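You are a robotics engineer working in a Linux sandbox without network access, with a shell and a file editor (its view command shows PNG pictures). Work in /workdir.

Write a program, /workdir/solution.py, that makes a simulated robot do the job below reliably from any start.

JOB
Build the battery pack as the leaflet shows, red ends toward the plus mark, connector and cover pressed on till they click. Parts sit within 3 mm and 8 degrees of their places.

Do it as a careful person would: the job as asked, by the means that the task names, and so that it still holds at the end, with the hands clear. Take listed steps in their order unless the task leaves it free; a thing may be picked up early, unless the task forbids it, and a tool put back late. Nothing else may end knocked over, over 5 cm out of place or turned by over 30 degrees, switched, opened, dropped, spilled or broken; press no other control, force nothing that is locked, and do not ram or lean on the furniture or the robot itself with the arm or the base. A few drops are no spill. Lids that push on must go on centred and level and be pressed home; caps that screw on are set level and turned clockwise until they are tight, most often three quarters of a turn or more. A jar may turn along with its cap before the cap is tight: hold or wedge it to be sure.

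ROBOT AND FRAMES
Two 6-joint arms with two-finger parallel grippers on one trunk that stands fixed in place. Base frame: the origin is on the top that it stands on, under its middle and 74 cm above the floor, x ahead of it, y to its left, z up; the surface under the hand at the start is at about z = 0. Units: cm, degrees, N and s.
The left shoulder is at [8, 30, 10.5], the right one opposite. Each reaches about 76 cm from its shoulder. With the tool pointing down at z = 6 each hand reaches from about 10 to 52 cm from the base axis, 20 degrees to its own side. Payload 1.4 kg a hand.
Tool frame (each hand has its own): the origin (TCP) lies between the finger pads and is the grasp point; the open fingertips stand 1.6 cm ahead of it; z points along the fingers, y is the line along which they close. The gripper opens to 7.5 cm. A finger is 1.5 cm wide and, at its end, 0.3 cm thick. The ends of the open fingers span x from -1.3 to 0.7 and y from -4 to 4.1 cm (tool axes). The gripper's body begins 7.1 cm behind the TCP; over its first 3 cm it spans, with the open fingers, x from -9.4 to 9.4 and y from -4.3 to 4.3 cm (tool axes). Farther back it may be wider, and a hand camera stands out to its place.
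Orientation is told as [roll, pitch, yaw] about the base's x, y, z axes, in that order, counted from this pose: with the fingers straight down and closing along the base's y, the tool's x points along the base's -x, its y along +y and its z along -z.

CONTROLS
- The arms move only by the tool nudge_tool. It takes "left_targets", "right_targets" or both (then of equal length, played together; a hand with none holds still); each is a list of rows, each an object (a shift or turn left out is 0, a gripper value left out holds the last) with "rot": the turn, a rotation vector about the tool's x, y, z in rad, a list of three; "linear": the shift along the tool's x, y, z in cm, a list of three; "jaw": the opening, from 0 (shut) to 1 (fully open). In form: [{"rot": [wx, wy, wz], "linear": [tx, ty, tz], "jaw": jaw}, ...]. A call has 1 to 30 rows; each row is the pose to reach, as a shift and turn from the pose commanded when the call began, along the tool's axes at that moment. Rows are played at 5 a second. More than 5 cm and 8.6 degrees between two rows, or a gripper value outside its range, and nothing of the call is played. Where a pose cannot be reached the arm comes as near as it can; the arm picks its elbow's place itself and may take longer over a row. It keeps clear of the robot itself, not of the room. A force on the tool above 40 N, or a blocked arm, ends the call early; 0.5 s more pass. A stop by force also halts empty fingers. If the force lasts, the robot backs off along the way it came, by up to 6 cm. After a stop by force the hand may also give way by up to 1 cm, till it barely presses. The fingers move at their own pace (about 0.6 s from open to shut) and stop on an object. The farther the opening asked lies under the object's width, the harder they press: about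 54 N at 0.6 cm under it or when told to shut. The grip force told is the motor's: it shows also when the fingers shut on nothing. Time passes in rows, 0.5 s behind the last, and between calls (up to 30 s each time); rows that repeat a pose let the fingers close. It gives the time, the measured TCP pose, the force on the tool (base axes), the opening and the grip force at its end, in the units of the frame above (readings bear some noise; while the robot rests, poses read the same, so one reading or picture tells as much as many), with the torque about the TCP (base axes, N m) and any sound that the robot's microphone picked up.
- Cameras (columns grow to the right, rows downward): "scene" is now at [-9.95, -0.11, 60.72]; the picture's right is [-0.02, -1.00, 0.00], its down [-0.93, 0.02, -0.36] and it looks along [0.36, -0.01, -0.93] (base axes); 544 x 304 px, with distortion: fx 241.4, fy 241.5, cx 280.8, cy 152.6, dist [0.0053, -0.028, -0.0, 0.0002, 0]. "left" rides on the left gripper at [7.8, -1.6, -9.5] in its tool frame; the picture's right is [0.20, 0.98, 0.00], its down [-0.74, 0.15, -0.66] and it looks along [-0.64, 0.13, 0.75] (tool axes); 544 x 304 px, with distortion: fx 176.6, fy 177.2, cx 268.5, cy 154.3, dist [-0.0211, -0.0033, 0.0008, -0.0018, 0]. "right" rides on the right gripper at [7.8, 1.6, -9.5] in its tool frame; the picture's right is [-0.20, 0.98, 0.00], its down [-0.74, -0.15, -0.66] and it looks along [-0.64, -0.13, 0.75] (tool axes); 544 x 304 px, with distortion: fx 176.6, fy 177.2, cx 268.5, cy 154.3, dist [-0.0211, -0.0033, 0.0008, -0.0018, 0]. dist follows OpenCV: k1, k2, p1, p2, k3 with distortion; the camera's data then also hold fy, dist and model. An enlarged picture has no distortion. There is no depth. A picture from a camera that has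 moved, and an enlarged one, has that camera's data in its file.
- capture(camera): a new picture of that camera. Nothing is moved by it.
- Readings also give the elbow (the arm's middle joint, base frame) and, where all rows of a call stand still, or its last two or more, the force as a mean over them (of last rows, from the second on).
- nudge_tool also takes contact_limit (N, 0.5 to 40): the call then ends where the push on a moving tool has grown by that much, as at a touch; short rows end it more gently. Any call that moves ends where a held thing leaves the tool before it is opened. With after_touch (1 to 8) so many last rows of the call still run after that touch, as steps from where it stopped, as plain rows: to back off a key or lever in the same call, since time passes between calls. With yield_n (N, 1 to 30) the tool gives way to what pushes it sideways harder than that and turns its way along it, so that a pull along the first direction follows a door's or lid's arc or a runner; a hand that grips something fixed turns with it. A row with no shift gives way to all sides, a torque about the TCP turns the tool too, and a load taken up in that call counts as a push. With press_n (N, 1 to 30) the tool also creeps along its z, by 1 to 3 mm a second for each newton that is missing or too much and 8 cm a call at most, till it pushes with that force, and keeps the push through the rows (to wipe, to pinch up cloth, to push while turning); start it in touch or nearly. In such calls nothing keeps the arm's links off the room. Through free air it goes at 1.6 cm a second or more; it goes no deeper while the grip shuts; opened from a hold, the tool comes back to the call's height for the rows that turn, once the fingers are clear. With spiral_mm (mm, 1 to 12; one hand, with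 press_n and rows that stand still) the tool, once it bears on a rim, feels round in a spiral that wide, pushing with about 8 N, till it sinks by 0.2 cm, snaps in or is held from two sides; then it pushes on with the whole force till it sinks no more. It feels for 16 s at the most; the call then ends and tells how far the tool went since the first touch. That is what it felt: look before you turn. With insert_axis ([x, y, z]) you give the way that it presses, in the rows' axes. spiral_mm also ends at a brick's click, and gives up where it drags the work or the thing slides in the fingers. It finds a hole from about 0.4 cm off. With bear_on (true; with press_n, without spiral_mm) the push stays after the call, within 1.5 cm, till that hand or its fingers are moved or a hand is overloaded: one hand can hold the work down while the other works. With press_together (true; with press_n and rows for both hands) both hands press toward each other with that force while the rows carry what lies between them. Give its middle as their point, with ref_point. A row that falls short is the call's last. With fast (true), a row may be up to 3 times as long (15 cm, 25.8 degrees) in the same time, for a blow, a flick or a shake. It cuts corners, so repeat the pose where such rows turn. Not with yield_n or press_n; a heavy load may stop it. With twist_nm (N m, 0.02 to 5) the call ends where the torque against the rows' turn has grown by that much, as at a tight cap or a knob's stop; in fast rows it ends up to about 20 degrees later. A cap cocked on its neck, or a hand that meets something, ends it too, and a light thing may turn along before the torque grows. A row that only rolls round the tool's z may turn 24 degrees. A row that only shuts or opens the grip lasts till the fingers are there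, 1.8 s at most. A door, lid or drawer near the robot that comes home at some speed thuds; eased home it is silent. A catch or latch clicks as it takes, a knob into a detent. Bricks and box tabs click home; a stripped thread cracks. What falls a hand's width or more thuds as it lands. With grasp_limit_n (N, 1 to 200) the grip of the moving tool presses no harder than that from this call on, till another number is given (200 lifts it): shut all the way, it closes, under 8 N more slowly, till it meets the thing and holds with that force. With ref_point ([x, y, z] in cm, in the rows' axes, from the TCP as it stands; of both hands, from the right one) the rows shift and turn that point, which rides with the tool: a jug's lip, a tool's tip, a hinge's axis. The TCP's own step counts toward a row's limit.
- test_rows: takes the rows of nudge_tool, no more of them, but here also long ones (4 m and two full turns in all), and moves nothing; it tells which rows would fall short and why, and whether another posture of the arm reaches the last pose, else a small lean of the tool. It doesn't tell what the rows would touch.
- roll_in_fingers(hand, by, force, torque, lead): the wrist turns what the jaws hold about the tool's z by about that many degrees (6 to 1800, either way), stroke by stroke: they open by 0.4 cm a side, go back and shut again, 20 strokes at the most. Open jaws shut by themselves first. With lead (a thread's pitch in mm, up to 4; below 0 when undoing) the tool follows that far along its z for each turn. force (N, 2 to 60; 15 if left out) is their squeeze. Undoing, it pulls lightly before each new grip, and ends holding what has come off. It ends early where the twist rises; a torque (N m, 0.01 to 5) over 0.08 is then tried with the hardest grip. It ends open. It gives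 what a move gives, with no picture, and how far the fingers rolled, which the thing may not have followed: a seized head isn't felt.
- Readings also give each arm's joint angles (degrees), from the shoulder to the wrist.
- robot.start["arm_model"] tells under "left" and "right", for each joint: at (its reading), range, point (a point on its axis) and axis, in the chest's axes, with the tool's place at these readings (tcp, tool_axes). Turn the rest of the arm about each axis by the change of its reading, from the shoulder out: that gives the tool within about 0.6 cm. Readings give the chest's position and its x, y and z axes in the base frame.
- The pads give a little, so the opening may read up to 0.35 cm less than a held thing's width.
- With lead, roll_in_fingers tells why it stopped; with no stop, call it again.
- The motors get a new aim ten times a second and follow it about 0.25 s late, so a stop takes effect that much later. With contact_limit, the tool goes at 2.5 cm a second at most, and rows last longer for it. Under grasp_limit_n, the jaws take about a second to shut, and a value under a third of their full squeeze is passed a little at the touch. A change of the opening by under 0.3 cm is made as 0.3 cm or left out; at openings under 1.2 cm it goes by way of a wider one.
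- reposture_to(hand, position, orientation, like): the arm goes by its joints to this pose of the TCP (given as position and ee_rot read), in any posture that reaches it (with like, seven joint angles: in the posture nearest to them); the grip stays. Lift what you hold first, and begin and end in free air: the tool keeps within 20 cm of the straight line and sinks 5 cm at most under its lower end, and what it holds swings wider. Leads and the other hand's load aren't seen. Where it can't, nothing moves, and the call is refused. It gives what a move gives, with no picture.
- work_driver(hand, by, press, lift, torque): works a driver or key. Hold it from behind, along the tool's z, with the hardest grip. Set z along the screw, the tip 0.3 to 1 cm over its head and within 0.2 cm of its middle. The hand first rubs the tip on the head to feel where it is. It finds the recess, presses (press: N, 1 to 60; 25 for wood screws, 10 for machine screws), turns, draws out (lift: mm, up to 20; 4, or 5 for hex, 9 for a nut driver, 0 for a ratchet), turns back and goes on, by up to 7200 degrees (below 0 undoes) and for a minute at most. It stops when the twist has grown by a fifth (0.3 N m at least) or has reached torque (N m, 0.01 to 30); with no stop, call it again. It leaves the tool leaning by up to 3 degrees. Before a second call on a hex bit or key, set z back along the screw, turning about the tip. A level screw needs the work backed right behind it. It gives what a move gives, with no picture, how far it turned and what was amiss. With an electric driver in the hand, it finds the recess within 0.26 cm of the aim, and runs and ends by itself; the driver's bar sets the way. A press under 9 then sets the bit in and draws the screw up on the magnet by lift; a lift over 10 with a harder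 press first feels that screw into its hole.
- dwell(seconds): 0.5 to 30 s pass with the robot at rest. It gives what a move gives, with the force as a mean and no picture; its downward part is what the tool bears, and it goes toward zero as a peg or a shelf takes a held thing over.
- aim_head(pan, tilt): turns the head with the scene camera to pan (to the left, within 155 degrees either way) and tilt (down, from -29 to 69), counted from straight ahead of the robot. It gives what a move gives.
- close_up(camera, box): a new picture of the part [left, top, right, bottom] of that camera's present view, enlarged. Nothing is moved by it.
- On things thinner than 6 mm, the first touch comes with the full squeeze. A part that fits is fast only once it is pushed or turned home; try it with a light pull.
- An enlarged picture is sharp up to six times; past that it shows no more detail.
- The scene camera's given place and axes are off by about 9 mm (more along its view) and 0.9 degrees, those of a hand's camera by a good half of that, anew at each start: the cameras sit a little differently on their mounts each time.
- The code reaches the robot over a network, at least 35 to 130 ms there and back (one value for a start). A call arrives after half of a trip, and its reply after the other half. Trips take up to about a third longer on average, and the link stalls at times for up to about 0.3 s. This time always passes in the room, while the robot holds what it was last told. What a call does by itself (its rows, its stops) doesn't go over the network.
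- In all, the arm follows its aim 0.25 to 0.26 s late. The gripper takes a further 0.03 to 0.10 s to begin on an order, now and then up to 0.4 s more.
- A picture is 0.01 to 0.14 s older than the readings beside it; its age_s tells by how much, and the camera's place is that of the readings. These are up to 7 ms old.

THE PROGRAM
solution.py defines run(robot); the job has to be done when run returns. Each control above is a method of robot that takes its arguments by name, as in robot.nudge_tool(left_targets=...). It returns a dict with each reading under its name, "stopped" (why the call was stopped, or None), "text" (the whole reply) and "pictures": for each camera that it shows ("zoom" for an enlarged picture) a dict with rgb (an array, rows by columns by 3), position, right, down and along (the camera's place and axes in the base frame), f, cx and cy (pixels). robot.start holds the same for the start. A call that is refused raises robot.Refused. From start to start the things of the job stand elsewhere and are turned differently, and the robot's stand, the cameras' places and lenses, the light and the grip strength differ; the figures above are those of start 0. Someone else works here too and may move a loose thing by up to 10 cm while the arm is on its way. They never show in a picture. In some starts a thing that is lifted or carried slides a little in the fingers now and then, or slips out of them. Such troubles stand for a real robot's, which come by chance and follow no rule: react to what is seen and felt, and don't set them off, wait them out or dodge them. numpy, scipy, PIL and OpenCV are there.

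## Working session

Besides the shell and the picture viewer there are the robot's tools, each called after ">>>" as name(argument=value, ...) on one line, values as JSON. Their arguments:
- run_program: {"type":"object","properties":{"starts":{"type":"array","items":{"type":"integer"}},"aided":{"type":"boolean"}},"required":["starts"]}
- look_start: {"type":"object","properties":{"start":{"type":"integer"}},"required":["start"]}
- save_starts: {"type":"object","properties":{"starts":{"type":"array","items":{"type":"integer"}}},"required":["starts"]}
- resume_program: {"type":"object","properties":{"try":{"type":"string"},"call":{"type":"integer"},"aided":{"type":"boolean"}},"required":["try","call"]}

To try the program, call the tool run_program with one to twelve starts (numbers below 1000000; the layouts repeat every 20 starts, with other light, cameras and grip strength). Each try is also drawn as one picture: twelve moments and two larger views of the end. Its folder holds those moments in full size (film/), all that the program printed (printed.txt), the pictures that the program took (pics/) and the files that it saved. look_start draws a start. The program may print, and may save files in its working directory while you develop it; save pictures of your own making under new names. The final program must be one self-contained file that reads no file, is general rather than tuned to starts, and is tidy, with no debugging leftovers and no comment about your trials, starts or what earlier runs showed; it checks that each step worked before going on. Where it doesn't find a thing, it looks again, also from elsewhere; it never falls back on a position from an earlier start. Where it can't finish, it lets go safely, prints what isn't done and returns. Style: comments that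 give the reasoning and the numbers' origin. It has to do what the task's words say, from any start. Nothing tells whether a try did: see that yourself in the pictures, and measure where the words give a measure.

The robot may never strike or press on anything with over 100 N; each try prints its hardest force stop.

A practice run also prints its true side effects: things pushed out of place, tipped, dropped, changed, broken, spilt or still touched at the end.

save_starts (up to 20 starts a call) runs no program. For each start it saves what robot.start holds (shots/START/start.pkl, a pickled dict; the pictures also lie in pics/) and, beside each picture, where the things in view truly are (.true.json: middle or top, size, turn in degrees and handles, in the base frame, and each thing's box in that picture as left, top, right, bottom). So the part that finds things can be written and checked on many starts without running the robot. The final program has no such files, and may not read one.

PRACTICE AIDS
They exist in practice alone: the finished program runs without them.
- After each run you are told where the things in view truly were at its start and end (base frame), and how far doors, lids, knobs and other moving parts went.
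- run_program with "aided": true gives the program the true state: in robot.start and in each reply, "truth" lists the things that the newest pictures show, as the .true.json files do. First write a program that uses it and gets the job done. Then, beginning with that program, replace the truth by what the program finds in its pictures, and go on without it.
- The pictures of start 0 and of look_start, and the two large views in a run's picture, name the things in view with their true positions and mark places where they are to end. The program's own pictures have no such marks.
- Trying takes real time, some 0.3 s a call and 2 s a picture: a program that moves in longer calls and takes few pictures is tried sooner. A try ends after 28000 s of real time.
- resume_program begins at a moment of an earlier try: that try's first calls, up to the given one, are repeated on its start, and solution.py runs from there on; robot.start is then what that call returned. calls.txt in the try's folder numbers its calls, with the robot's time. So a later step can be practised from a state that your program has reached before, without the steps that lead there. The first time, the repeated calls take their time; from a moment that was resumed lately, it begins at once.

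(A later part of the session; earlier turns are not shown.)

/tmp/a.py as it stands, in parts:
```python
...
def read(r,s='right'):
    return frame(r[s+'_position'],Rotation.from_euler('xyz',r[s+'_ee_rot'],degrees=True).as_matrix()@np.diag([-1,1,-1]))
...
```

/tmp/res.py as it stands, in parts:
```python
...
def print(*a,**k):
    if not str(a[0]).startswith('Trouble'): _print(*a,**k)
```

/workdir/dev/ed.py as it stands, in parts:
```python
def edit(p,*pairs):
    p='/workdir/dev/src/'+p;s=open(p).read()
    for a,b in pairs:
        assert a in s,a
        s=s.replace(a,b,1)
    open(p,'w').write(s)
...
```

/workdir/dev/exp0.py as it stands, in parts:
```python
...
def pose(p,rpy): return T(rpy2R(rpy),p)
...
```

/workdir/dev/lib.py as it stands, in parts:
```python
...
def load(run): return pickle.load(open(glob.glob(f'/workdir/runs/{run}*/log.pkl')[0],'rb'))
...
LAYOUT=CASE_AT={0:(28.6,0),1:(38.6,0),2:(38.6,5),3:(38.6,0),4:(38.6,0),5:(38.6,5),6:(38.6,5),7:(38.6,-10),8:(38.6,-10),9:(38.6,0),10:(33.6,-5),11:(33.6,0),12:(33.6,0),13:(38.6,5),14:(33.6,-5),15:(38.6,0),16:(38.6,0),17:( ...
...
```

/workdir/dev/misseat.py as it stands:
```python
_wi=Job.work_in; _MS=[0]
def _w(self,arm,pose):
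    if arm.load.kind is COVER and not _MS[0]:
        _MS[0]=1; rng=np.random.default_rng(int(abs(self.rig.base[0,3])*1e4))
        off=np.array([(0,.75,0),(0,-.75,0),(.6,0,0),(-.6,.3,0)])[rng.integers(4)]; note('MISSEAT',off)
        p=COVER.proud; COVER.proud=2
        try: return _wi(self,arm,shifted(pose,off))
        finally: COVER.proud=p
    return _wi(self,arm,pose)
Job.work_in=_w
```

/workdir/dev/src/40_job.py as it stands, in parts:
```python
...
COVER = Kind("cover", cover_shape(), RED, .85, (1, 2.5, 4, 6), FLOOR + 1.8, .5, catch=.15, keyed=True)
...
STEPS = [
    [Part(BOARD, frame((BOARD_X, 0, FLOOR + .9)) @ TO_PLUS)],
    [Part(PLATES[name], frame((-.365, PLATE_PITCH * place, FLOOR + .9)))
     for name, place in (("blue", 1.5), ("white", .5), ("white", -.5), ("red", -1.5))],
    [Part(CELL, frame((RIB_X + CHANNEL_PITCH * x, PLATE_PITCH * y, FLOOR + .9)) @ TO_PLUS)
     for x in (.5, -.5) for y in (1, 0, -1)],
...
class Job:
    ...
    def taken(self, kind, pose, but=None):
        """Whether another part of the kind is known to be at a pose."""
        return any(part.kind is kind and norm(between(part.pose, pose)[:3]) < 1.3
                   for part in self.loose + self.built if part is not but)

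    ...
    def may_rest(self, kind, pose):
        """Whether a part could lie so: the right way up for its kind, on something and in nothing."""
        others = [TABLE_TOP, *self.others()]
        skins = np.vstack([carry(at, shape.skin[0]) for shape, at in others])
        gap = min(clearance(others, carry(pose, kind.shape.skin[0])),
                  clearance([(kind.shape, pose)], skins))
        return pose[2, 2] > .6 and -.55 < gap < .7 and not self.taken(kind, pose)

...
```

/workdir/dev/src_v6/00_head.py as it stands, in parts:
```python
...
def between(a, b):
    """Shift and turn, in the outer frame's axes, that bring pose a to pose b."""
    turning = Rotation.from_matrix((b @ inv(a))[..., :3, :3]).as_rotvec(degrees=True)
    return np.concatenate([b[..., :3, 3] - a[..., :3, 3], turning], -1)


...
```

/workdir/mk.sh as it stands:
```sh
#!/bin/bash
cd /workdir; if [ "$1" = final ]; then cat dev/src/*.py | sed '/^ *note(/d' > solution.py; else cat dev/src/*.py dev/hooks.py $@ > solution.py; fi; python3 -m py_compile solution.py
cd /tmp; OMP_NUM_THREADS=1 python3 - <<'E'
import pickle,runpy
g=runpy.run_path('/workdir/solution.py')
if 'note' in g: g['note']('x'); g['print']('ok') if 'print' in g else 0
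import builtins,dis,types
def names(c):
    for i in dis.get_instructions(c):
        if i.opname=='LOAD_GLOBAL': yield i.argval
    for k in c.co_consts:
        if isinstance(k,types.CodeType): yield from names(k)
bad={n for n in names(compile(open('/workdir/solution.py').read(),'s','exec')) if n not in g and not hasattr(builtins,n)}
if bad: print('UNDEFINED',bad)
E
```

```bash
cd /workdir && cat dev/lib.py; grep -B12 -m1 "TROUBLE the board" runs/054_start5000/notes.txt | cut -c1-150
```

```text
import glob,os,sys,pickle,time,json
for _f in sorted(glob.glob('/workdir/dev/src/*.py')): exec(compile(open(_f).read(),_f,'exec'))
from PIL import Image
np.set_printoptions(precision=3,suppress=True,linewidth=170)
def load(run): return pickle.load(open(glob.glob(f'/workdir/runs/{run}*/log.pkl')[0],'rb'))
def bytag(log,tag,name='close_up'): return [list(e[2]['pictures'].values())[0] for e in log if e[0]==name and e[1]['tag']==tag]
def draw(view,items,others=(),s=2,g=.65,sp=2.5):
    im=np.clip(view.image/max(1.,np.percentile(view.image,99.5)),0,1)**g
    im=cv2.resize((im*255).astype(np.uint8),None,fx=s,fy=s,interpolation=cv2.INTER_CUBIC)
    cols=[(255,255,0),(255,0,255),(0,255,0),(255,0,0)]
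    for i,(sh,po) in enumerate(items):
        pts=outline(sh,po,view,[o for o in list(others)+list(items) if o[1] is not po],sp)[0]
        for u in np.round((view.project(pts)+.5)*s-.5).astype(int):
            if 0<=u[0]<im.shape[1] and 0<=u[1]<im.shape[0]: im[u[1],u[0]]=cols[i%4]
    return im
def sheet(ims,cols,out='/tmp/o.png'):
    h=max(i.shape[0] for i in ims);w=max(i.shape[1] for i in ims);rows=(len(ims)+cols-1)//cols
    W=np.zeros((h*rows,w*cols,3),np.uint8)
    for k,i in enumerate(ims): W[k//cols*h:k//cols*h+i.shape[0],k%cols*w:k%cols*w+i.shape[1]]=i
    Image.fromarray(W).save(out)
def tool(r,h='right'): return frame(r[h+'_position'],Rotation.from_euler('xyz',r[h+'_ee_rot'],degrees=True).as_matrix()@np.diag([-1,1,-1]))
def state_before(log,pic):
    "last readings before a picture"
    last={}
    for e in log:
        last={**last,**e[2]}
        if any(p is pic for p in e[2].get('pictures',{}).values()): return last
def face(view,pose,o,a,b,ra,rb,s=60,grid=1.):
    A,B=np.meshgrid(np.arange(ra[0],ra[1],1/s),np.arange(rb[1],rb[0],-1/s))
    uv=view.project(carry(pose,np.array(o)+A[...,None]*a+B[...,None]*b))
    im=(np.clip(view.sample(uv,.3)/1.3,0,1)**.7*255).astype(np.uint8).copy()
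    for g in np.arange(np.ceil(ra[0]/grid)*grid,ra[1],grid):
        u=int(round((g-ra[0])*s));im[::5,min(u,im.shape[1]-1)]=(255,0,255);cv2.putText(im,'%g'%round(g,2),(u+2,12),0,.4,(255,0,0),1)
    for g in np.arange(np.ceil(rb[0]/grid)*grid,rb[1],grid):
        u=int(round((rb[1]-g)*s));im[min(u,im.shape[0]-1),::5]=(255,0,255);cv2.putText(im,'%g'%round(g,2),(2,u-2),0,.4,(255,0,0),1)
    return im
LAYOUT=CASE_AT={0:(28.6,0),1:(38.6,0),2:(38.6,5),3:(38.6,0),4:(38.6,0),5:(38.6,5),6:(38.6,5),7:(38.6,-10),8:(38.6,-10),9:(38.6,0),10:(33.6,-5),11:(33.6,0),12:(33.6,0),13:(38.6,5),14:(33.6,-5),15:(38.6,0),16:(38.6,0),17:(38.6,0),18:(38.6,10),19:(33.6,-5)}
def survey(i):
    log=pickle.load(open('/workdir/runs/%s_start%d/log.pkl'%('011' if i<10 else '012',i),'rb'))
    whole=bytag(log,'full')[0];v=View(stitched(bytag(log,'tile'),whole),table_colour(whole),camera_pose(whole))
    return v,log
def show(im,g=.8,top=1.35): return (np.clip(im/top,0,1)**g*255).astype(np.uint8)
_S={}
def sv(i):
    if not _S: _S.update(pickle.load(open('/workdir/dev/surveys.pkl','rb')))
    im,f,c,P,tr=_S[i];return View(dict(rgb=im.astype(np.float32),f=f,cx=c[0],cy=c[1]),1.,P),list({(t['name'],round(t['centre'][1])):t for t in tr}.values())
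def note(*a): print(*a)
def rundir(r): return '/workdir/runs/'+r if os.path.isdir('/workdir/runs/'+r) else sorted(glob.glob('/workdir/runs/%s*'%r))[-1]
def getshape(s):
    if isinstance(s,str): return JIG if s=='jig' else [k.forms[-(s[:2]=='ly')] for k in (BOARD,CELL,CONNECTOR,COVER,*PLATES.values()) if s.endswith(k.name)][0].shape
    return Shape([Solid(c,col,radius=r,plain=True) for c,col,r in s])
def getfit(r,i):
    d=dict(pickle.load(open(rundir(r)+'/fits.pkl','rb'))[i])
    d['v']=View(dict(rgb=cv2.imread(rundir(r)+'/v%03d.png'%d['n'])[...,::-1].astype(np.float32),f=d['f'],cx=d['c'][0],cy=d['c'][1]),160.,d['view'])
    d['shape']=getshape(d['shape']);d['others']=[(getshape(s),p) for s,p in d['others']];return d
def overlay(r,i,size=(640,400),pad=25,whole=False):
    d=getfit(r,i);v=d['v'];u=v.project(carry(d['pose'],d['shape'].box))
    lo=np.clip(u.min(0)-pad,0,v.size-40);hi=np.clip(u.max(0)+pad,lo+40,v.size)
    if whole: lo,hi=np.zeros(2),v.size
    s=float(min(np.array(size)/(hi-lo)));s=min(s,4)
    im=draw(v,[(d['shape'],d['pose'])],d['others'],s=s,sp=4/s)[int(lo[1]*s):int(hi[1]*s),int(lo[0]*s):int(hi[0]*s)].copy()
    cv2.putText(im,'%d q%.2f'%(i,d['q']),(2,12),0,.45,(255,0,0),1);return im
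def plot(series,title,w=420,h=280,grid=None):
    im=np.full((h,w,3),255,np.uint8);lo=min(np.min(s) for s in series);hi=max(np.max(s) for s in series)+1e-6
    Yp=lambda v:(h-8-(np.asarray(v)-lo)/(hi-lo)*(h-26)).astype(int)
    if grid:
        for g in np.arange(np.ceil(lo/grid)*grid,hi,grid): im[Yp(g),::3]=170
    for s,c in zip(series,[(0,0,255),(255,0,0),(0,150,0)]):
        p=np.c_[np.linspace(4,w-4,len(s)).astype(int),Yp(s)];cv2.polylines(im,[p.astype(np.int32)],False,c,1,cv2.LINE_AA)
        for q in p: cv2.circle(im,tuple(q.tolist()),1,c,-1)
    cv2.putText(im,'%s %.2f..%.2f'%(title,lo,hi),(3,12),0,.45,(0,0,0),1);return im
[117]    fit128 locate lying board q0.38 n211 [-0.62  1.05 -0.7   5.77  0.17 -0.5  -0.  ]
[117]    fit129 locate lying board q0.36 n210 [ 0.52 -0.98 -0.64 -4.92 -1.    0.74 -0.  ]
[117]    fit130 locate lying board q0.48 n266 [-0.27 -0.04 -0.04 -4.51 -1.48  1.15  0.1 ]
[117]    fit131 locate lying board q0.49 n263 [ 0.08  0.01 -0.02  3.71  1.73  2.06  0.11]
[117]    fit132 locate lying board q0.49 n273 [-0.2  -0.29 -0.11  3.88  0.55  2.    0.11]
[117]    fit133 locate lying board q0.50 n274 [ 0.19  0.28 -0.12 -3.96 -0.52  1.89  0.1 ]
[117]    fit134 locate lying board q0.48 n269 [-0.09 -0.04 -0.05 -1.29 -0.92 -2.02 -0.04]
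[117]    fit135 locate lying board q0.48 n269 [ 0.09  0.04 -0.05  1.28  0.92 -2.02 -0.04]
[117]    located [(0.41, True, 2.4, -0.3, 2.6), (0.3, True, 2.5, -0.1, 2.2), (0.3, True, 2.5, -0.1, 2.2), (0.3, True, 2.5, -0.1, 2.2)]
[117]    fetch right 1.2 [0.52 0.   1.8 ] [-0.14  0.   -0.99] -0.9 [ 2.38 -0.27  2.58] [-0.01  0.08  1.  ]
[122]    gap 0 -> 0.39 54.3
[124]    load q0.52 [ 0.09  0.01  0.    0.02 -0.    0.1 ] 
[124] TROUBLE the board doesn't sit in its seat
```

```bash
cd /workdir && cat > /tmp/t.py <<'E'
exec(open('/workdir/dev/lib.py').read())
for s in range(5000,5012):
    r=f'runs/054_start{s}'
    F=pickle.load(open(r+'/fits.pkl','rb'));C=pickle.load(open(r+'/calls.pkl','rb'))
    L=[(i,f) for i,f in enumerate(F) if f['by']=='locate' and f['shape']=='cover']
    n=L[0][1]['more'][0][0]
    L=[(i,f) for i,f in L if f['more'][0][0]==n]
    tr=[t for c in C[n-12:n] for t in c[2].get('truth',[]) if 'cover' in t['name']]
    cx,cy=LAYOUT[s%20]
    print(s,n,'truth',(np.array(tr[-1]['centre'])-(cx-.3,cy,0)).round(2) if tr else None, {k:v for k,v in tr[-1].items() if k in('turn','tilt')} if tr else '')
    for i,f in sorted(L,key=lambda x:-x[1]['q'])[:3]: print('     ',i,'q%.2f'%f['q'],f['pose'][:3,3].round(2),between(STEPS[4][0].pose,f['pose'])[3:].round(1))
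E
python3 /tmp/t.py
```

```text
5000 660 truth [1.  0.1 3.1] {'tilt': 11}
      468 q0.76 [1.15 4.18 3.15] [ -15.2   -0.1 -179. ]
      470 q0.70 [1.17 0.21 3.12] [ 0.4 10.2  0.5]
      474 q0.70 [1.17 0.21 3.12] [ 0.4 10.2  0.5]
5001 535 truth [-0.  -1.   3.5] {'tilt': 0}
      367 q0.76 [ 0.18 -1.11  3.44] [ 0.3 -0.2  0.2]
      369 q0.76 [ 0.18 -1.11  3.44] [ 0.3 -0.2  0.2]
      363 q0.62 [ 0.13 -2.77  2.21] [-2.5  0.2  0.8]
5002 474 truth [-0.   0.7  2.7] {'tilt': 0}
      314 q0.72 [0.08 0.53 2.53] [ 0.1 -0.6  0.2]
      318 q0.72 [0.08 0.53 2.53] [ 0.1 -0.6  0.2]
      316 q0.71 [0.08 0.53 2.53] [ 0.1 -0.6  0.2]
5003 594 truth [ 0.1 -0.7  3.1] {'tilt': 2}
      382 q0.67 [ 0.22 -0.67  3.02] [-1.9 -0.6  0.5]
      384 q0.67 [ 0.21 -0.67  3.02] [-1.9 -0.6  0.5]
      378 q0.64 [ 0.22 -1.06  3.02] [-1.8 -0.6  0.5]
5004 474 truth [-0.1  0.7  2.7] {'tilt': 0}
      351 q0.66 [-0.    0.58  2.56] [-0.4  0.   0.3]
      345 q0.65 [-0.    0.58  2.56] [-0.4 -0.   0.3]
      349 q0.65 [-0.    0.58  2.56] [-0.4 -0.   0.3]
5005 489 truth [-0.1  0.   2.9] {'tilt': 0}
      336 q0.70 [0.17 0.04 2.98] [-0.1 -1.3  0.6]
      341 q0.70 [0.17 0.04 2.98] [-0.1 -1.3  0.6]
      343 q0.70 [0.17 0.04 2.98] [-0.1 -1.3  0.6]
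5006 528 truth [-0.2  0.7  2.7] {'tilt': 0}
      328 q0.67 [-0.03  0.49  2.55] [ 0.2 -0.3  0.2]
      330 q0.67 [-0.03  0.49  2.55] [ 0.2 -0.3  0.2]
      332 q0.67 [-0.03  0.49  2.55] [ 0.2 -0.3  0.2]
5007 460 truth [-0.7  0.3  3.5] {'tilt': 10}
      342 q0.57 [-0.6   0.42  3.36] [ -2.7 -10.3  -1.5]
      338 q0.56 [-0.6   0.42  3.36] [ -2.7 -10.3  -1.5]
      343 q0.41 [-0.6   0.56  3.34] [-16.    4.4 177.7]
5008 488 truth [-0.5  1.   3.4] {'tilt': 10}
      342 q0.57 [-0.36  1.1   3.26] [ -2.4 -10.6  -0.3]
      350 q0.57 [-0.36  1.1   3.26] [ -2.4 -10.6  -0.3]
      346 q0.57 [-0.36  1.1   3.26] [ -2.4 -10.6  -0.3]
5009 488 truth [-0.  -0.6  2.8] {'tilt': 1}
      333 q0.67 [ 0.13 -0.75  2.68] [ 0.3 -0.  -0.6]
      332 q0.67 [ 0.13 -0.75  2.69] [ 0.3  0.  -0.5]
      337 q0.67 [ 0.13 -0.75  2.69] [ 0.3  0.1 -0.5]
5010 497 truth [-0.   0.   2.9] {'tilt': 0}
      336 q0.65 [ 0.05 -0.73  2.14] [-0.2  1.3 -0.1]
      343 q0.65 [ 0.05 -0.81  2.14] [-0.1  1.3 -0.1]
      347 q0.64 [ 0.05 -0.79  2.14] [-0.2  1.3 -0.1]
5011 480 truth [0.1 0.7 2.7] {'tilt': 0}
      344 q0.69 [0.18 0.53 2.7 ] [-0.3 -0.8  0.1]
      338 q0.68 [0.18 0.52 2.71] [-0.3 -0.8  0.1]
      342 q0.68 [0.18 0.52 2.71] [-0.4 -0.8  0.1]
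```

```bash
cd /workdir && for s in 5005 5010 5009; do echo == $s; awk '/MISSEAT/{f=1} f' runs/054_start$s/notes.txt | grep -E "press|heard|TROUBLE|!" | awk '{print} /TROUBLE/{exit}' | cut -c1-170; done; python3 - <<'E'
import pickle
for s,a,b in((5005,456,490),(5010,459,498)):
    C=pickle.load(open(f'/workdir/runs/054_start{s}/calls.pkl','rb'))
    for i in range(a,b):
        for t in C[i][2].get('truth',[]):
            if 'cover' in t['name']: print(s,i,C[i][0],{k:v for k,v in t.items() if k not in('name','box','size')})
E
```

```text
== 5005
[463]    press [ 0.   -0.07  0.73 -0.   -0.21 -0.04] [4.0, -2.9, 3.4]
[464]    press [-0.03 -0.03  0.69 -0.37 -0.54  0.05] [1.9, -2.2, 4.3]
[465]    press [ 0.04  0.05  0.63 -0.16 -0.83  0.14] [1.5, -0.6, 8.4]
[466]    press [-0.04  0.04  0.62 -0.53 -1.26  0.03] [2.4, -2.3, 10.9]
[467]    press [-0.03  0.05  0.57 -0.52 -1.46  0.03] [0.8, -3.4, 14.0]
[468]    press [ 0.04  0.09  0.55 -0.59 -1.88  0.02] [1.3, -3.4, 15.6]
[469]    press [ 0.02  0.07  0.53 -0.85 -2.4   0.01] [-0.4, -1.3, 17.3]
[470]    press [ 0.02  0.07  0.52 -0.72 -2.8  -0.  ] [0.9, -1.7, 19.9]
[471]    press [-0.    0.05  0.47 -0.49 -3.19 -0.12] [-0.6, -0.8, 22.3]
[472]    press [ 0.02  0.05  0.45 -0.36 -3.59 -0.14] [-1.0, -1.0, 25.2]
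[473]    press [-0.04  0.09  0.32 -0.24 -3.79 -0.15] [-2.2, -0.4, 26.8]
[474]    press [-0.03  0.08  0.19  0.06 -3.88 -0.27] [-2.9, 0.8, 28.5]
[475]    press [-0.04  0.13 -0.13  0.36 -3.86 -0.28] [-2.4, 0.1, 30.5]
[489] TROUBLE the cover doesn't sit in its seat
== 5010
[468]    press [-0.01  0.04  0.68 -0.33 -0.22 -0.05] [0.8, -1.8, 0.4]
[469]    press [-0.    0.03  0.29 -0.52 -0.46 -0.  ] [1.6, -3.3, 3.0]
[470]    press [-0.02  0.04  0.28 -0.82 -0.78 -0.04] [1.5, -2.6, 4.8]
[471]    press [-0.01  0.05  0.25 -1.22 -1.    0.01] [1.8, -1.4, 8.3]
[472]    press [-0.12 -0.06  0.24 -1.51 -1.33 -0.12] [-2.0, 2.2, 8.4]
[473]    press [ 0.04  0.07  0.21 -1.61 -1.34  0.08] [1.6, -1.8, 12.7]
[474]    press [ 0.03  0.06  0.23 -2.1  -1.87  0.1 ] [0.5, -0.5, 14.1]
[475]    press [ 0.06  0.06  0.24 -2.5  -2.19  0.17] [0.7, -1.5, 15.5]
[476]    press [-0.02 -0.01  0.22 -2.7  -2.3   0.1 ] [-0.6, 0.9, 18.0]
[477]    press [-0.03 -0.04  0.24 -3.1  -2.72  0.1 ] [0.4, -0.3, 20.1]
[478]    press [ 0.07 -0.03  0.19 -3.29 -2.93  0.24] [-1.2, 0.9, 23.3]
[479]    press [ 0.11 -0.02  0.17 -3.59 -3.24  0.32] [-2.4, 2.8, 25.5]
[480]    press [ 0.05 -0.06  0.17 -3.99 -3.66  0.32] [-2.1, 2.1, 28.2]
[481]    press [-0.01  0.03 -0.15 -3.88 -3.69  0.31] [-2.3, 3.9, 29.1]
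[482]    press [-0.03  0.08 -0.4  -3.77 -3.62  0.39] [-2.9, 3.8, 30.0]
[483]    press [-0.04  0.07 -0.47 -3.67 -3.72  0.4 ] [-4.1, 6.3, 32.4]
[497] TROUBLE the cover doesn't sit in its seat
== 5009
[461]    press [-0.14  0.08  0.38  0.24  0.14  0.08] [0.7, 0.1, 2.2]
[462]    press [-0.08  0.05  0.26  0.24  0.04  0.09] [1.4, -0.4, 0.7]
[463]    press [-0.03 -0.04  0.06 -0.06 -0.06  0.31] [1.0, -1.9, 2.4]
[464]    press [ 0.06 -0.   -0.02 -0.26 -0.44  0.17] [0.1, -1.2, 8.3]
[465]    press [ 0.05 -0.01 -0.05 -0.67 -0.82  0.14] [0.8, -1.5, 7.3]
[466]    press [ 0.02 -0.04 -0.11 -0.97 -1.21  0.21] [1.4, -1.7, 14.2]
[467]    press [ 0.06  0.01 -0.13 -1.38 -1.58  0.18] [-0.7, 0.0, 15.4]
[468]    press [ 0.07  0.01 -0.17 -1.58 -1.87  0.23] [1.1, -0.2, 17.7]
[469]    press [-0.   -0.07 -0.2  -1.79 -2.06  0.17] [1.1, -0.2, 20.4]
[470]    press [ 0.01 -0.03 -0.25 -2.1  -2.34  0.23] [-1.8, 2.2, 22.0]
[471]    press [ 0.03  0.03 -0.29 -2.3  -2.63  0.28] [-2.6, 1.1, 24.8]
[472]    press [-0.06 -0.   -0.36 -2.61 -2.81  0.22] [-2.1, 2.1, 25.9]
[473]    press [-0.09  0.11 -0.49 -2.41 -2.71  0.3 ] [-3.4, 2.8, 29.1]
[474]    press [-0.09  0.08 -0.86 -2.11 -2.42  0.23] [-2.9, 2.5, 30.3]
[488] TROUBLE the cover doesn't sit in its seat
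5005 456 close_up {'centre': [38.8, 5.1, 3.2], 'yaw': -90.0, 'tilt': 10, 'foot_top_z': [2.1, 4.3]}
5005 457 close_up {'centre': [38.8, 5.1, 3.2], 'yaw': -90.0, 'tilt': 10, 'foot_top_z': [2.1, 4.3]}
5005 458 nudge_tool {'centre': [38.8, 5.1, 3.2], 'yaw': -90.0, 'tilt': 10, 'foot_top_z': [2.1, 4.3]}
5005 459 close_up {'centre': [38.8, 5.1, 3.2], 'yaw': -90.0, 'tilt': 10, 'foot_top_z': [2.1, 4.3]}
5005 460 nudge_tool {'centre': [38.8, 5.1, 3.2], 'yaw': -90.0, 'tilt': 10, 'foot_top_z': [2.1, 4.3]}
5005 461 nudge_tool {'centre': [38.8, 5.1, 3.2], 'yaw': -90.0, 'tilt': 10, 'foot_top_z': [2.1, 4.3]}
5005 462 nudge_tool {'centre': [38.8, 5.1, 3.2], 'yaw': -90.0, 'tilt': 10, 'foot_top_z': [2.1, 4.3]}
5005 463 nudge_tool {'centre': [38.8, 5.1, 3.2], 'yaw': -90.0, 'tilt': 10, 'foot_top_z': [2.1, 4.3]}
5005 464 nudge_tool {'centre': [38.8, 5.1, 3.2], 'yaw': -90.0, 'tilt': 10, 'foot_top_z': [2.1, 4.3]}
5005 465 nudge_tool {'centre': [38.8, 5.1, 3.2], 'yaw': -90.0, 'tilt': 10, 'foot_top_z': [2.1, 4.3]}
5005 466 nudge_tool {'centre': [38.8, 5.1, 3.2], 'yaw': -90.0, 'tilt': 10, 'foot_top_z': [2.1, 4.3]}
5005 467 nudge_tool {'centre': [38.8, 5.1, 3.2], 'yaw': -90.0, 'tilt': 10, 'foot_top_z': [2.1, 4.3]}
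5005 468 nudge_tool {'centre': [38.8, 5.1, 3.2], 'yaw': -90.0, 'tilt': 10, 'foot_top_z': [2.1, 4.3]}
5005 469 nudge_tool {'centre': [38.8, 5.1, 3.2], 'yaw': -90.0, 'tilt': 10, 'foot_top_z': [2.0, 4.3]}
5005 470 nudge_tool {'centre': [38.8, 5.1, 3.2], 'yaw': -90.0, 'tilt': 10, 'foot_top_z': [2.0, 4.3]}
5005 471 nudge_tool {'centre': [38.9, 5.1, 3.2], 'yaw': -90.0, 'tilt': 10, 'foot_top_z': [2.0, 4.3]}
5005 472 nudge_tool {'centre': [38.9, 5.1, 3.2], 'yaw': -90.0, 'tilt': 10, 'foot_top_z': [2.0, 4.3]}
5005 473 nudge_tool {'centre': [38.9, 5.1, 3.1], 'yaw': -90.0, 'tilt': 10, 'foot_top_z': [2.0, 4.3]}
5005 474 nudge_tool {'centre': [39.0, 5.1, 3.1], 'yaw': -90.0, 'tilt': 10, 'foot_top_z': [2.0, 4.3]}
5005 475 reposture_to {'centre': [39.0, 5.2, 3.2], 'yaw': -90.0, 'tilt': 10, 'foot_top_z': [2.0, 4.3]}
5005 476 nudge_tool {'centre': [39.0, 5.1, 3.2], 'yaw': -90.0, 'tilt': 10, 'foot_top_z': [2.0, 4.3]}
5005 477 nudge_tool {'centre': [38.2, 5.0, 2.9], 'yaw': -89.0, 'tilt': 0, 'foot_top_z': [2.3, 3.5]}
5005 478 close_up {'centre': [38.2, 5.0, 2.9], 'yaw': -89.0, 'tilt': 0, 'foot_top_z': [2.3, 3.5]}
5005 479 close_up {'centre': [38.2, 5.0, 2.9], 'yaw': -89.0, 'tilt': 0, 'foot_top_z': [2.3, 3.5]}
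5005 480 close_up {'centre': [38.2, 5.0, 2.9], 'yaw': -89.0, 'tilt': 0, 'foot_top_z': [2.3, 3.5]}
5005 481 close_up {'centre': [38.2, 5.0, 2.9], 'yaw': -89.0, 'tilt': 0, 'foot_top_z': [2.3, 3.5]}
5005 482 close_up {'centre': [38.2, 5.0, 2.9], 'yaw': -89.0, 'tilt': 0, 'foot_top_z': [2.3, 3.5]}
5005 483 nudge_tool {'centre': [38.2, 5.0, 2.9], 'yaw': -89.0, 'tilt': 0, 'foot_top_z': [2.3, 3.5]}
5005 484 close_up {'centre': [38.2, 5.0, 2.9], 'yaw': -89.0, 'tilt': 0, 'foot_top_z': [2.3, 3.5]}
5005 485 close_up {'centre': [38.2, 5.0, 2.9], 'yaw': -89.0, 'tilt': 0, 'foot_top_z': [2.3, 3.5]}
5005 486 close_up {'centre': [38.2, 5.0, 2.9], 'yaw': -89.0, 'tilt': 0, 'foot_top_z': [2.3, 3.5]}
5005 487 close_up {'centre': [38.2, 5.0, 2.9], 'yaw': -89.0, 'tilt': 0, 'foot_top_z': [2.3, 3.5]}
5005 488 close_up {'centre': [38.2, 5.0, 2.9], 'yaw': -89.0, 'tilt': 0, 'foot_top_z': [2.3, 3.5]}
5005 489 nudge_tool {'centre': [38.2, 5.0, 2.9], 'yaw': -89.0, 'tilt': 0, 'foot_top_z': [2.3, 3.5]}
5010 459 close_up {'centre': [34.0, -5.0, 3.2], 'yaw': -90.0, 'tilt': 11, 'foot_top_z': [2.0, 4.3]}
5010 460 close_up {'centre': [34.0, -5.0, 3.2], 'yaw': -90.0, 'tilt': 11, 'foot_top_z': [2.0, 4.3]}
5010 461 nudge_tool {'centre': [34.0, -5.0, 3.2], 'yaw': -90.0, 'tilt': 11, 'foot_top_z': [2.0, 4.3]}
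5010 462 close_up {'centre': [34.0, -5.0, 3.2], 'yaw': -90.0, 'tilt': 11, 'foot_top_z': [2.0, 4.3]}
5010 463 nudge_tool {'centre': [34.0, -5.0, 3.2], 'yaw': -90.0, 'tilt': 11, 'foot_top_z': [2.0, 4.3]}
5010 464 nudge_tool {'centre': [34.0, -5.0, 3.2], 'yaw': -90.0, 'tilt': 11, 'foot_top_z': [2.0, 4.3]}
5010 465 nudge_tool {'centre': [34.0, -5.0, 3.2], 'yaw': -90.0, 'tilt': 11, 'foot_top_z': [2.0, 4.3]}
5010 466 nudge_tool {'centre': [34.0, -5.0, 3.2], 'yaw': -90.0, 'tilt': 11, 'foot_top_z': [2.0, 4.3]}
5010 467 nudge_tool {'centre': [34.0, -5.0, 3.2], 'yaw': -90.0, 'tilt': 11, 'foot_top_z': [2.0, 4.3]}
5010 468 nudge_tool {'centre': [34.0, -5.0, 3.2], 'yaw': -90.0, 'tilt': 10, 'foot_top_z': [2.0, 4.3]}
5010 469 nudge_tool {'centre': [34.0, -5.0, 3.2], 'yaw': -90.0, 'tilt': 10, 'foot_top_z': [2.0, 4.3]}
5010 470 nudge_tool {'centre': [34.0, -5.0, 3.2], 'yaw': -90.0, 'tilt': 10, 'foot_top_z': [2.0, 4.3]}
5010 471 nudge_tool {'centre': [34.0, -5.0, 3.2], 'yaw': -90.0, 'tilt': 10, 'foot_top_z': [2.0, 4.3]}
5010 472 nudge_tool {'centre': [34.0, -5.0, 3.2], 'yaw': -90.0, 'tilt': 10, 'foot_top_z': [2.0, 4.3]}
5010 473 nudge_tool {'centre': [34.0, -5.0, 3.1], 'yaw': -90.0, 'tilt': 10, 'foot_top_z': [2.0, 4.3]}
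5010 474 nudge_tool {'centre': [34.1, -5.0, 3.1], 'yaw': -90.0, 'tilt': 10, 'foot_top_z': [2.0, 4.3]}
5010 475 nudge_tool {'centre': [34.1, -5.1, 3.1], 'yaw': -90.0, 'tilt': 10, 'foot_top_z': [2.0, 4.3]}
5010 476 nudge_tool {'centre': [34.1, -5.1, 3.1], 'yaw': -90.0, 'tilt': 10, 'foot_top_z': [2.0, 4.3]}
5010 477 nudge_tool {'centre': [34.2, -5.1, 3.1], 'yaw': -90.0, 'tilt': 10, 'foot_top_z': [2.0, 4.3]}
5010 478 nudge_tool {'centre': [34.2, -5.1, 3.1], 'yaw': -90.0, 'tilt': 10, 'foot_top_z': [2.0, 4.3]}
5010 479 nudge_tool {'centre': [34.2, -5.2, 3.1], 'yaw': -90.0, 'tilt': 10, 'foot_top_z': [2.0, 4.3]}
5010 480 nudge_tool {'centre': [34.2, -5.2, 3.1], 'yaw': -90.0, 'tilt': 10, 'foot_top_z': [2.0, 4.3]}
5010 481 nudge_tool {'centre': [34.3, -5.2, 3.1], 'yaw': -90.0, 'tilt': 10, 'foot_top_z': [2.0, 4.3]}
5010 482 nudge_tool {'centre': [34.3, -5.2, 3.1], 'yaw': -90.0, 'tilt': 10, 'foot_top_z': [2.0, 4.3]}
5010 483 reposture_to {'centre': [34.3, -5.2, 3.1], 'yaw': -90.0, 'tilt': 11, 'foot_top_z': [1.9, 4.3]}
5010 484 nudge_tool {'centre': [34.3, -5.1, 3.1], 'yaw': -90.0, 'tilt': 11, 'foot_top_z': [2.0, 4.3]}
5010 485 nudge_tool {'centre': [33.3, -5.0, 2.9], 'yaw': -90.0, 'tilt': 0, 'foot_top_z': [2.3, 3.5]}
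5010 486 close_up {'centre': [33.3, -5.0, 2.9], 'yaw': -90.0, 'tilt': 0, 'foot_top_z': [2.3, 3.5]}
5010 487 close_up {'centre': [33.3, -5.0, 2.9], 'yaw': -90.0, 'tilt': 0, 'foot_top_z': [2.3, 3.5]}
5010 488 close_up {'centre': [33.3, -5.0, 2.9], 'yaw': -90.0, 'tilt': 0, 'foot_top_z': [2.3, 3.5]}
5010 489 close_up {'centre': [33.3, -5.0, 2.9], 'yaw': -90.0, 'tilt': 0, 'foot_top_z': [2.3, 3.5]}
5010 490 close_up {'centre': [33.3, -5.0, 2.9], 'yaw': -90.0, 'tilt': 0, 'foot_top_z': [2.3, 3.5]}
5010 491 nudge_tool {'centre': [33.3, -5.0, 2.9], 'yaw': -90.0, 'tilt': 0, 'foot_top_z': [2.3, 3.5]}
5010 492 close_up {'centre': [33.3, -5.0, 2.9], 'yaw': -90.0, 'tilt': 0, 'foot_top_z': [2.3, 3.5]}
5010 493 close_up {'centre': [33.3, -5.0, 2.9], 'yaw': -90.0, 'tilt': 0, 'foot_top_z': [2.3, 3.5]}
5010 494 close_up {'centre': [33.3, -5.0, 2.9], 'yaw': -90.0, 'tilt': 0, 'foot_top_z': [2.3, 3.5]}
5010 495 close_up {'centre': [33.3, -5.0, 2.9], 'yaw': -90.0, 'tilt': 0, 'foot_top_z': [2.3, 3.5]}
5010 496 close_up {'centre': [33.3, -5.0, 2.9], 'yaw': -90.0, 'tilt': 0, 'foot_top_z': [2.3, 3.5]}
5010 497 nudge_tool {'centre': [33.3, -5.0, 2.9], 'yaw': -90.0, 'tilt': 0, 'foot_top_z': [2.3, 3.5]}
```

```bash
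cd /workdir && python3 - <<'E'
exec(open('/workdir/dev/ed.py').read())
edit('40_job.py',
('''        return pose[2, 2] > .6 and -.55 < gap < .7 and not self.taken(kind, pose)''',
'''        hollow = .9 * (kind is COVER)       # the cells stand so far up into the cover
        return pose[2, 2] > .6 and -.55 - hollow < gap < .7 and not self.taken(kind, pose)'''),
)
E
./mk.sh dev/misseat.py; grep -B45 -m1 "TROUBLE the board" runs/054_start5000/notes.txt | grep -v "locate" | cut -c1-150 | head -30;  sed -n '/place right board/,/felt/p' runs/054_start5000/notes.txt | head -30 | cut -c1-150
```

```text
[77]    fit94 fitted jig q0.79 n1044 [-0.1   0.03 -0.01  0.11  0.03  0.03  0.01]
[77]    load q0.44 [-0.02 -0.    0.    0.    0.    0.02] 
[77]    miss [0.05 0.03 0.13]
[84] left [ 0.05 -0.09  0.65  0.59 -0.98 -0.44] 0 0
[86]    fit98 fitted jig q0.77 n1075 [ 0.13 -0.07  0.07  0.04 -0.01 -0.19  0.01]
[86]    load q0.52 [ 0.04 -0.    0.    0.    0.01  0.02] 
[86]    miss [0.1  0.03 0.21]
[94] left [-0.07 -0.17  0.4   0.36 -0.47  0.04] 0 0
[95]    gap 1.25 -> 1.29 0.0
[98]    fit102 fitted jig q0.78 n1398 [-0.09  0.07 -0.03 -0.   -0.27  0.05  0.01]
[98]    fit104 looks_seated board q0.74 n202 [ 0.24  0.    0.47 -0.02 -4.17 -0.02 -0.02]
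[98] seated board [ 0.   -0.24  0.47 -4.17  0.02 -0.02] 0.74
[100]    fit105 fitted jig q0.76 n1208 [ 0.16 -0.1  -0.02 -0.18 -0.01 -0.04  0.01]
[104]    felt 0.54
[111]    fit107 fitted jig q0.69 n1772 [-0.07  0.11 -0.04  0.06  0.02 -0.01  0.01]
[117]    fit109 fitted jig q0.65 n1526 [ 0.12 -0.08 -0.1   0.03  0.21 -0.14  0.01]
[117]    fetch right 1.2 [0.52 0.   1.8 ] [-0.14  0.   -0.99] -0.9 [ 2.38 -0.27  2.58] [-0.01  0.08  1.  ]
[122]    gap 0 -> 0.39 54.3
[124]    load q0.52 [ 0.09  0.01  0.    0.02 -0.    0.1 ] 
[124] TROUBLE the board doesn't sit in its seat
[71] place right board t=124
[74]    fit90 fitted jig q0.80 n1110 [-0.06  0.16 -0.05  0.16  0.1   0.19  0.01]
[74]    load q0.43 [-0.    0.01 -0.    0.   -0.01 -0.07] 
[74]    miss [0.1  0.23 2.21]
[77]    fit94 fitted jig q0.79 n1044 [-0.1   0.03 -0.01  0.11  0.03  0.03  0.01]
[77]    load q0.44 [-0.02 -0.    0.    0.    0.    0.02] 
[77]    miss [0.05 0.03 0.13]
[84] left [ 0.05 -0.09  0.65  0.59 -0.98 -0.44] 0 0
[86]    fit98 fitted jig q0.77 n1075 [ 0.13 -0.07  0.07  0.04 -0.01 -0.19  0.01]
[86]    load q0.52 [ 0.04 -0.    0.    0.    0.01  0.02] 
[86]    miss [0.1  0.03 0.21]
[94] left [-0.07 -0.17  0.4   0.36 -0.47  0.04] 0 0
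[95]    gap 1.25 -> 1.29 0.0
[98]    fit102 fitted jig q0.78 n1398 [-0.09  0.07 -0.03 -0.   -0.27  0.05  0.01]
[98]    fit104 looks_seated board q0.74 n202 [ 0.24  0.    0.47 -0.02 -4.17 -0.02 -0.02]
[98] seated board [ 0.   -0.24  0.47 -4.17  0.02 -0.02] 0.74
[100]    fit105 fitted jig q0.76 n1208 [ 0.16 -0.1  -0.02 -0.18 -0.01 -0.04  0.01]
[104]    felt 0.54
[221] place right board t=315
[223]    fit214 fitted jig q0.84 n1066 [ 0.02 -0.04  0.01 -0.06 -0.1   0.1   0.01]
[223]    load q0.56 [ 0.03  0.   -0.    0.   -0.   -0.  ] 
[223]    miss [0.15 0.13 2.1 ]
[226]    fit218 fitted jig q0.86 n1005 [-0.07  0.04 -0.04 -0.07  0.    0.14  0.01]
[226]    load q0.35 [-0.01 -0.    0.    0.   -0.   -0.  ] 
[226]    miss [0.02 0.09 0.07]
[236] left [-0.11 -0.03  0.21  0.28 -0.5   0.12] 0 0
[237]    gap 1.25 -> 1.29 0.0
[240]    fit222 fitted jig q0.78 n1430 [-0.04  0.07  0.02 -0.1  -0.08 -0.02  0.01]
[240]    fit224 looks_seated board q0.52 n122 [-0.    0.   -0.01  0.01  0.41  0.02  0.01]
[240] seated board [-0.   -0.   -0.01 -0.41  0.01  0.02] 0.52
```

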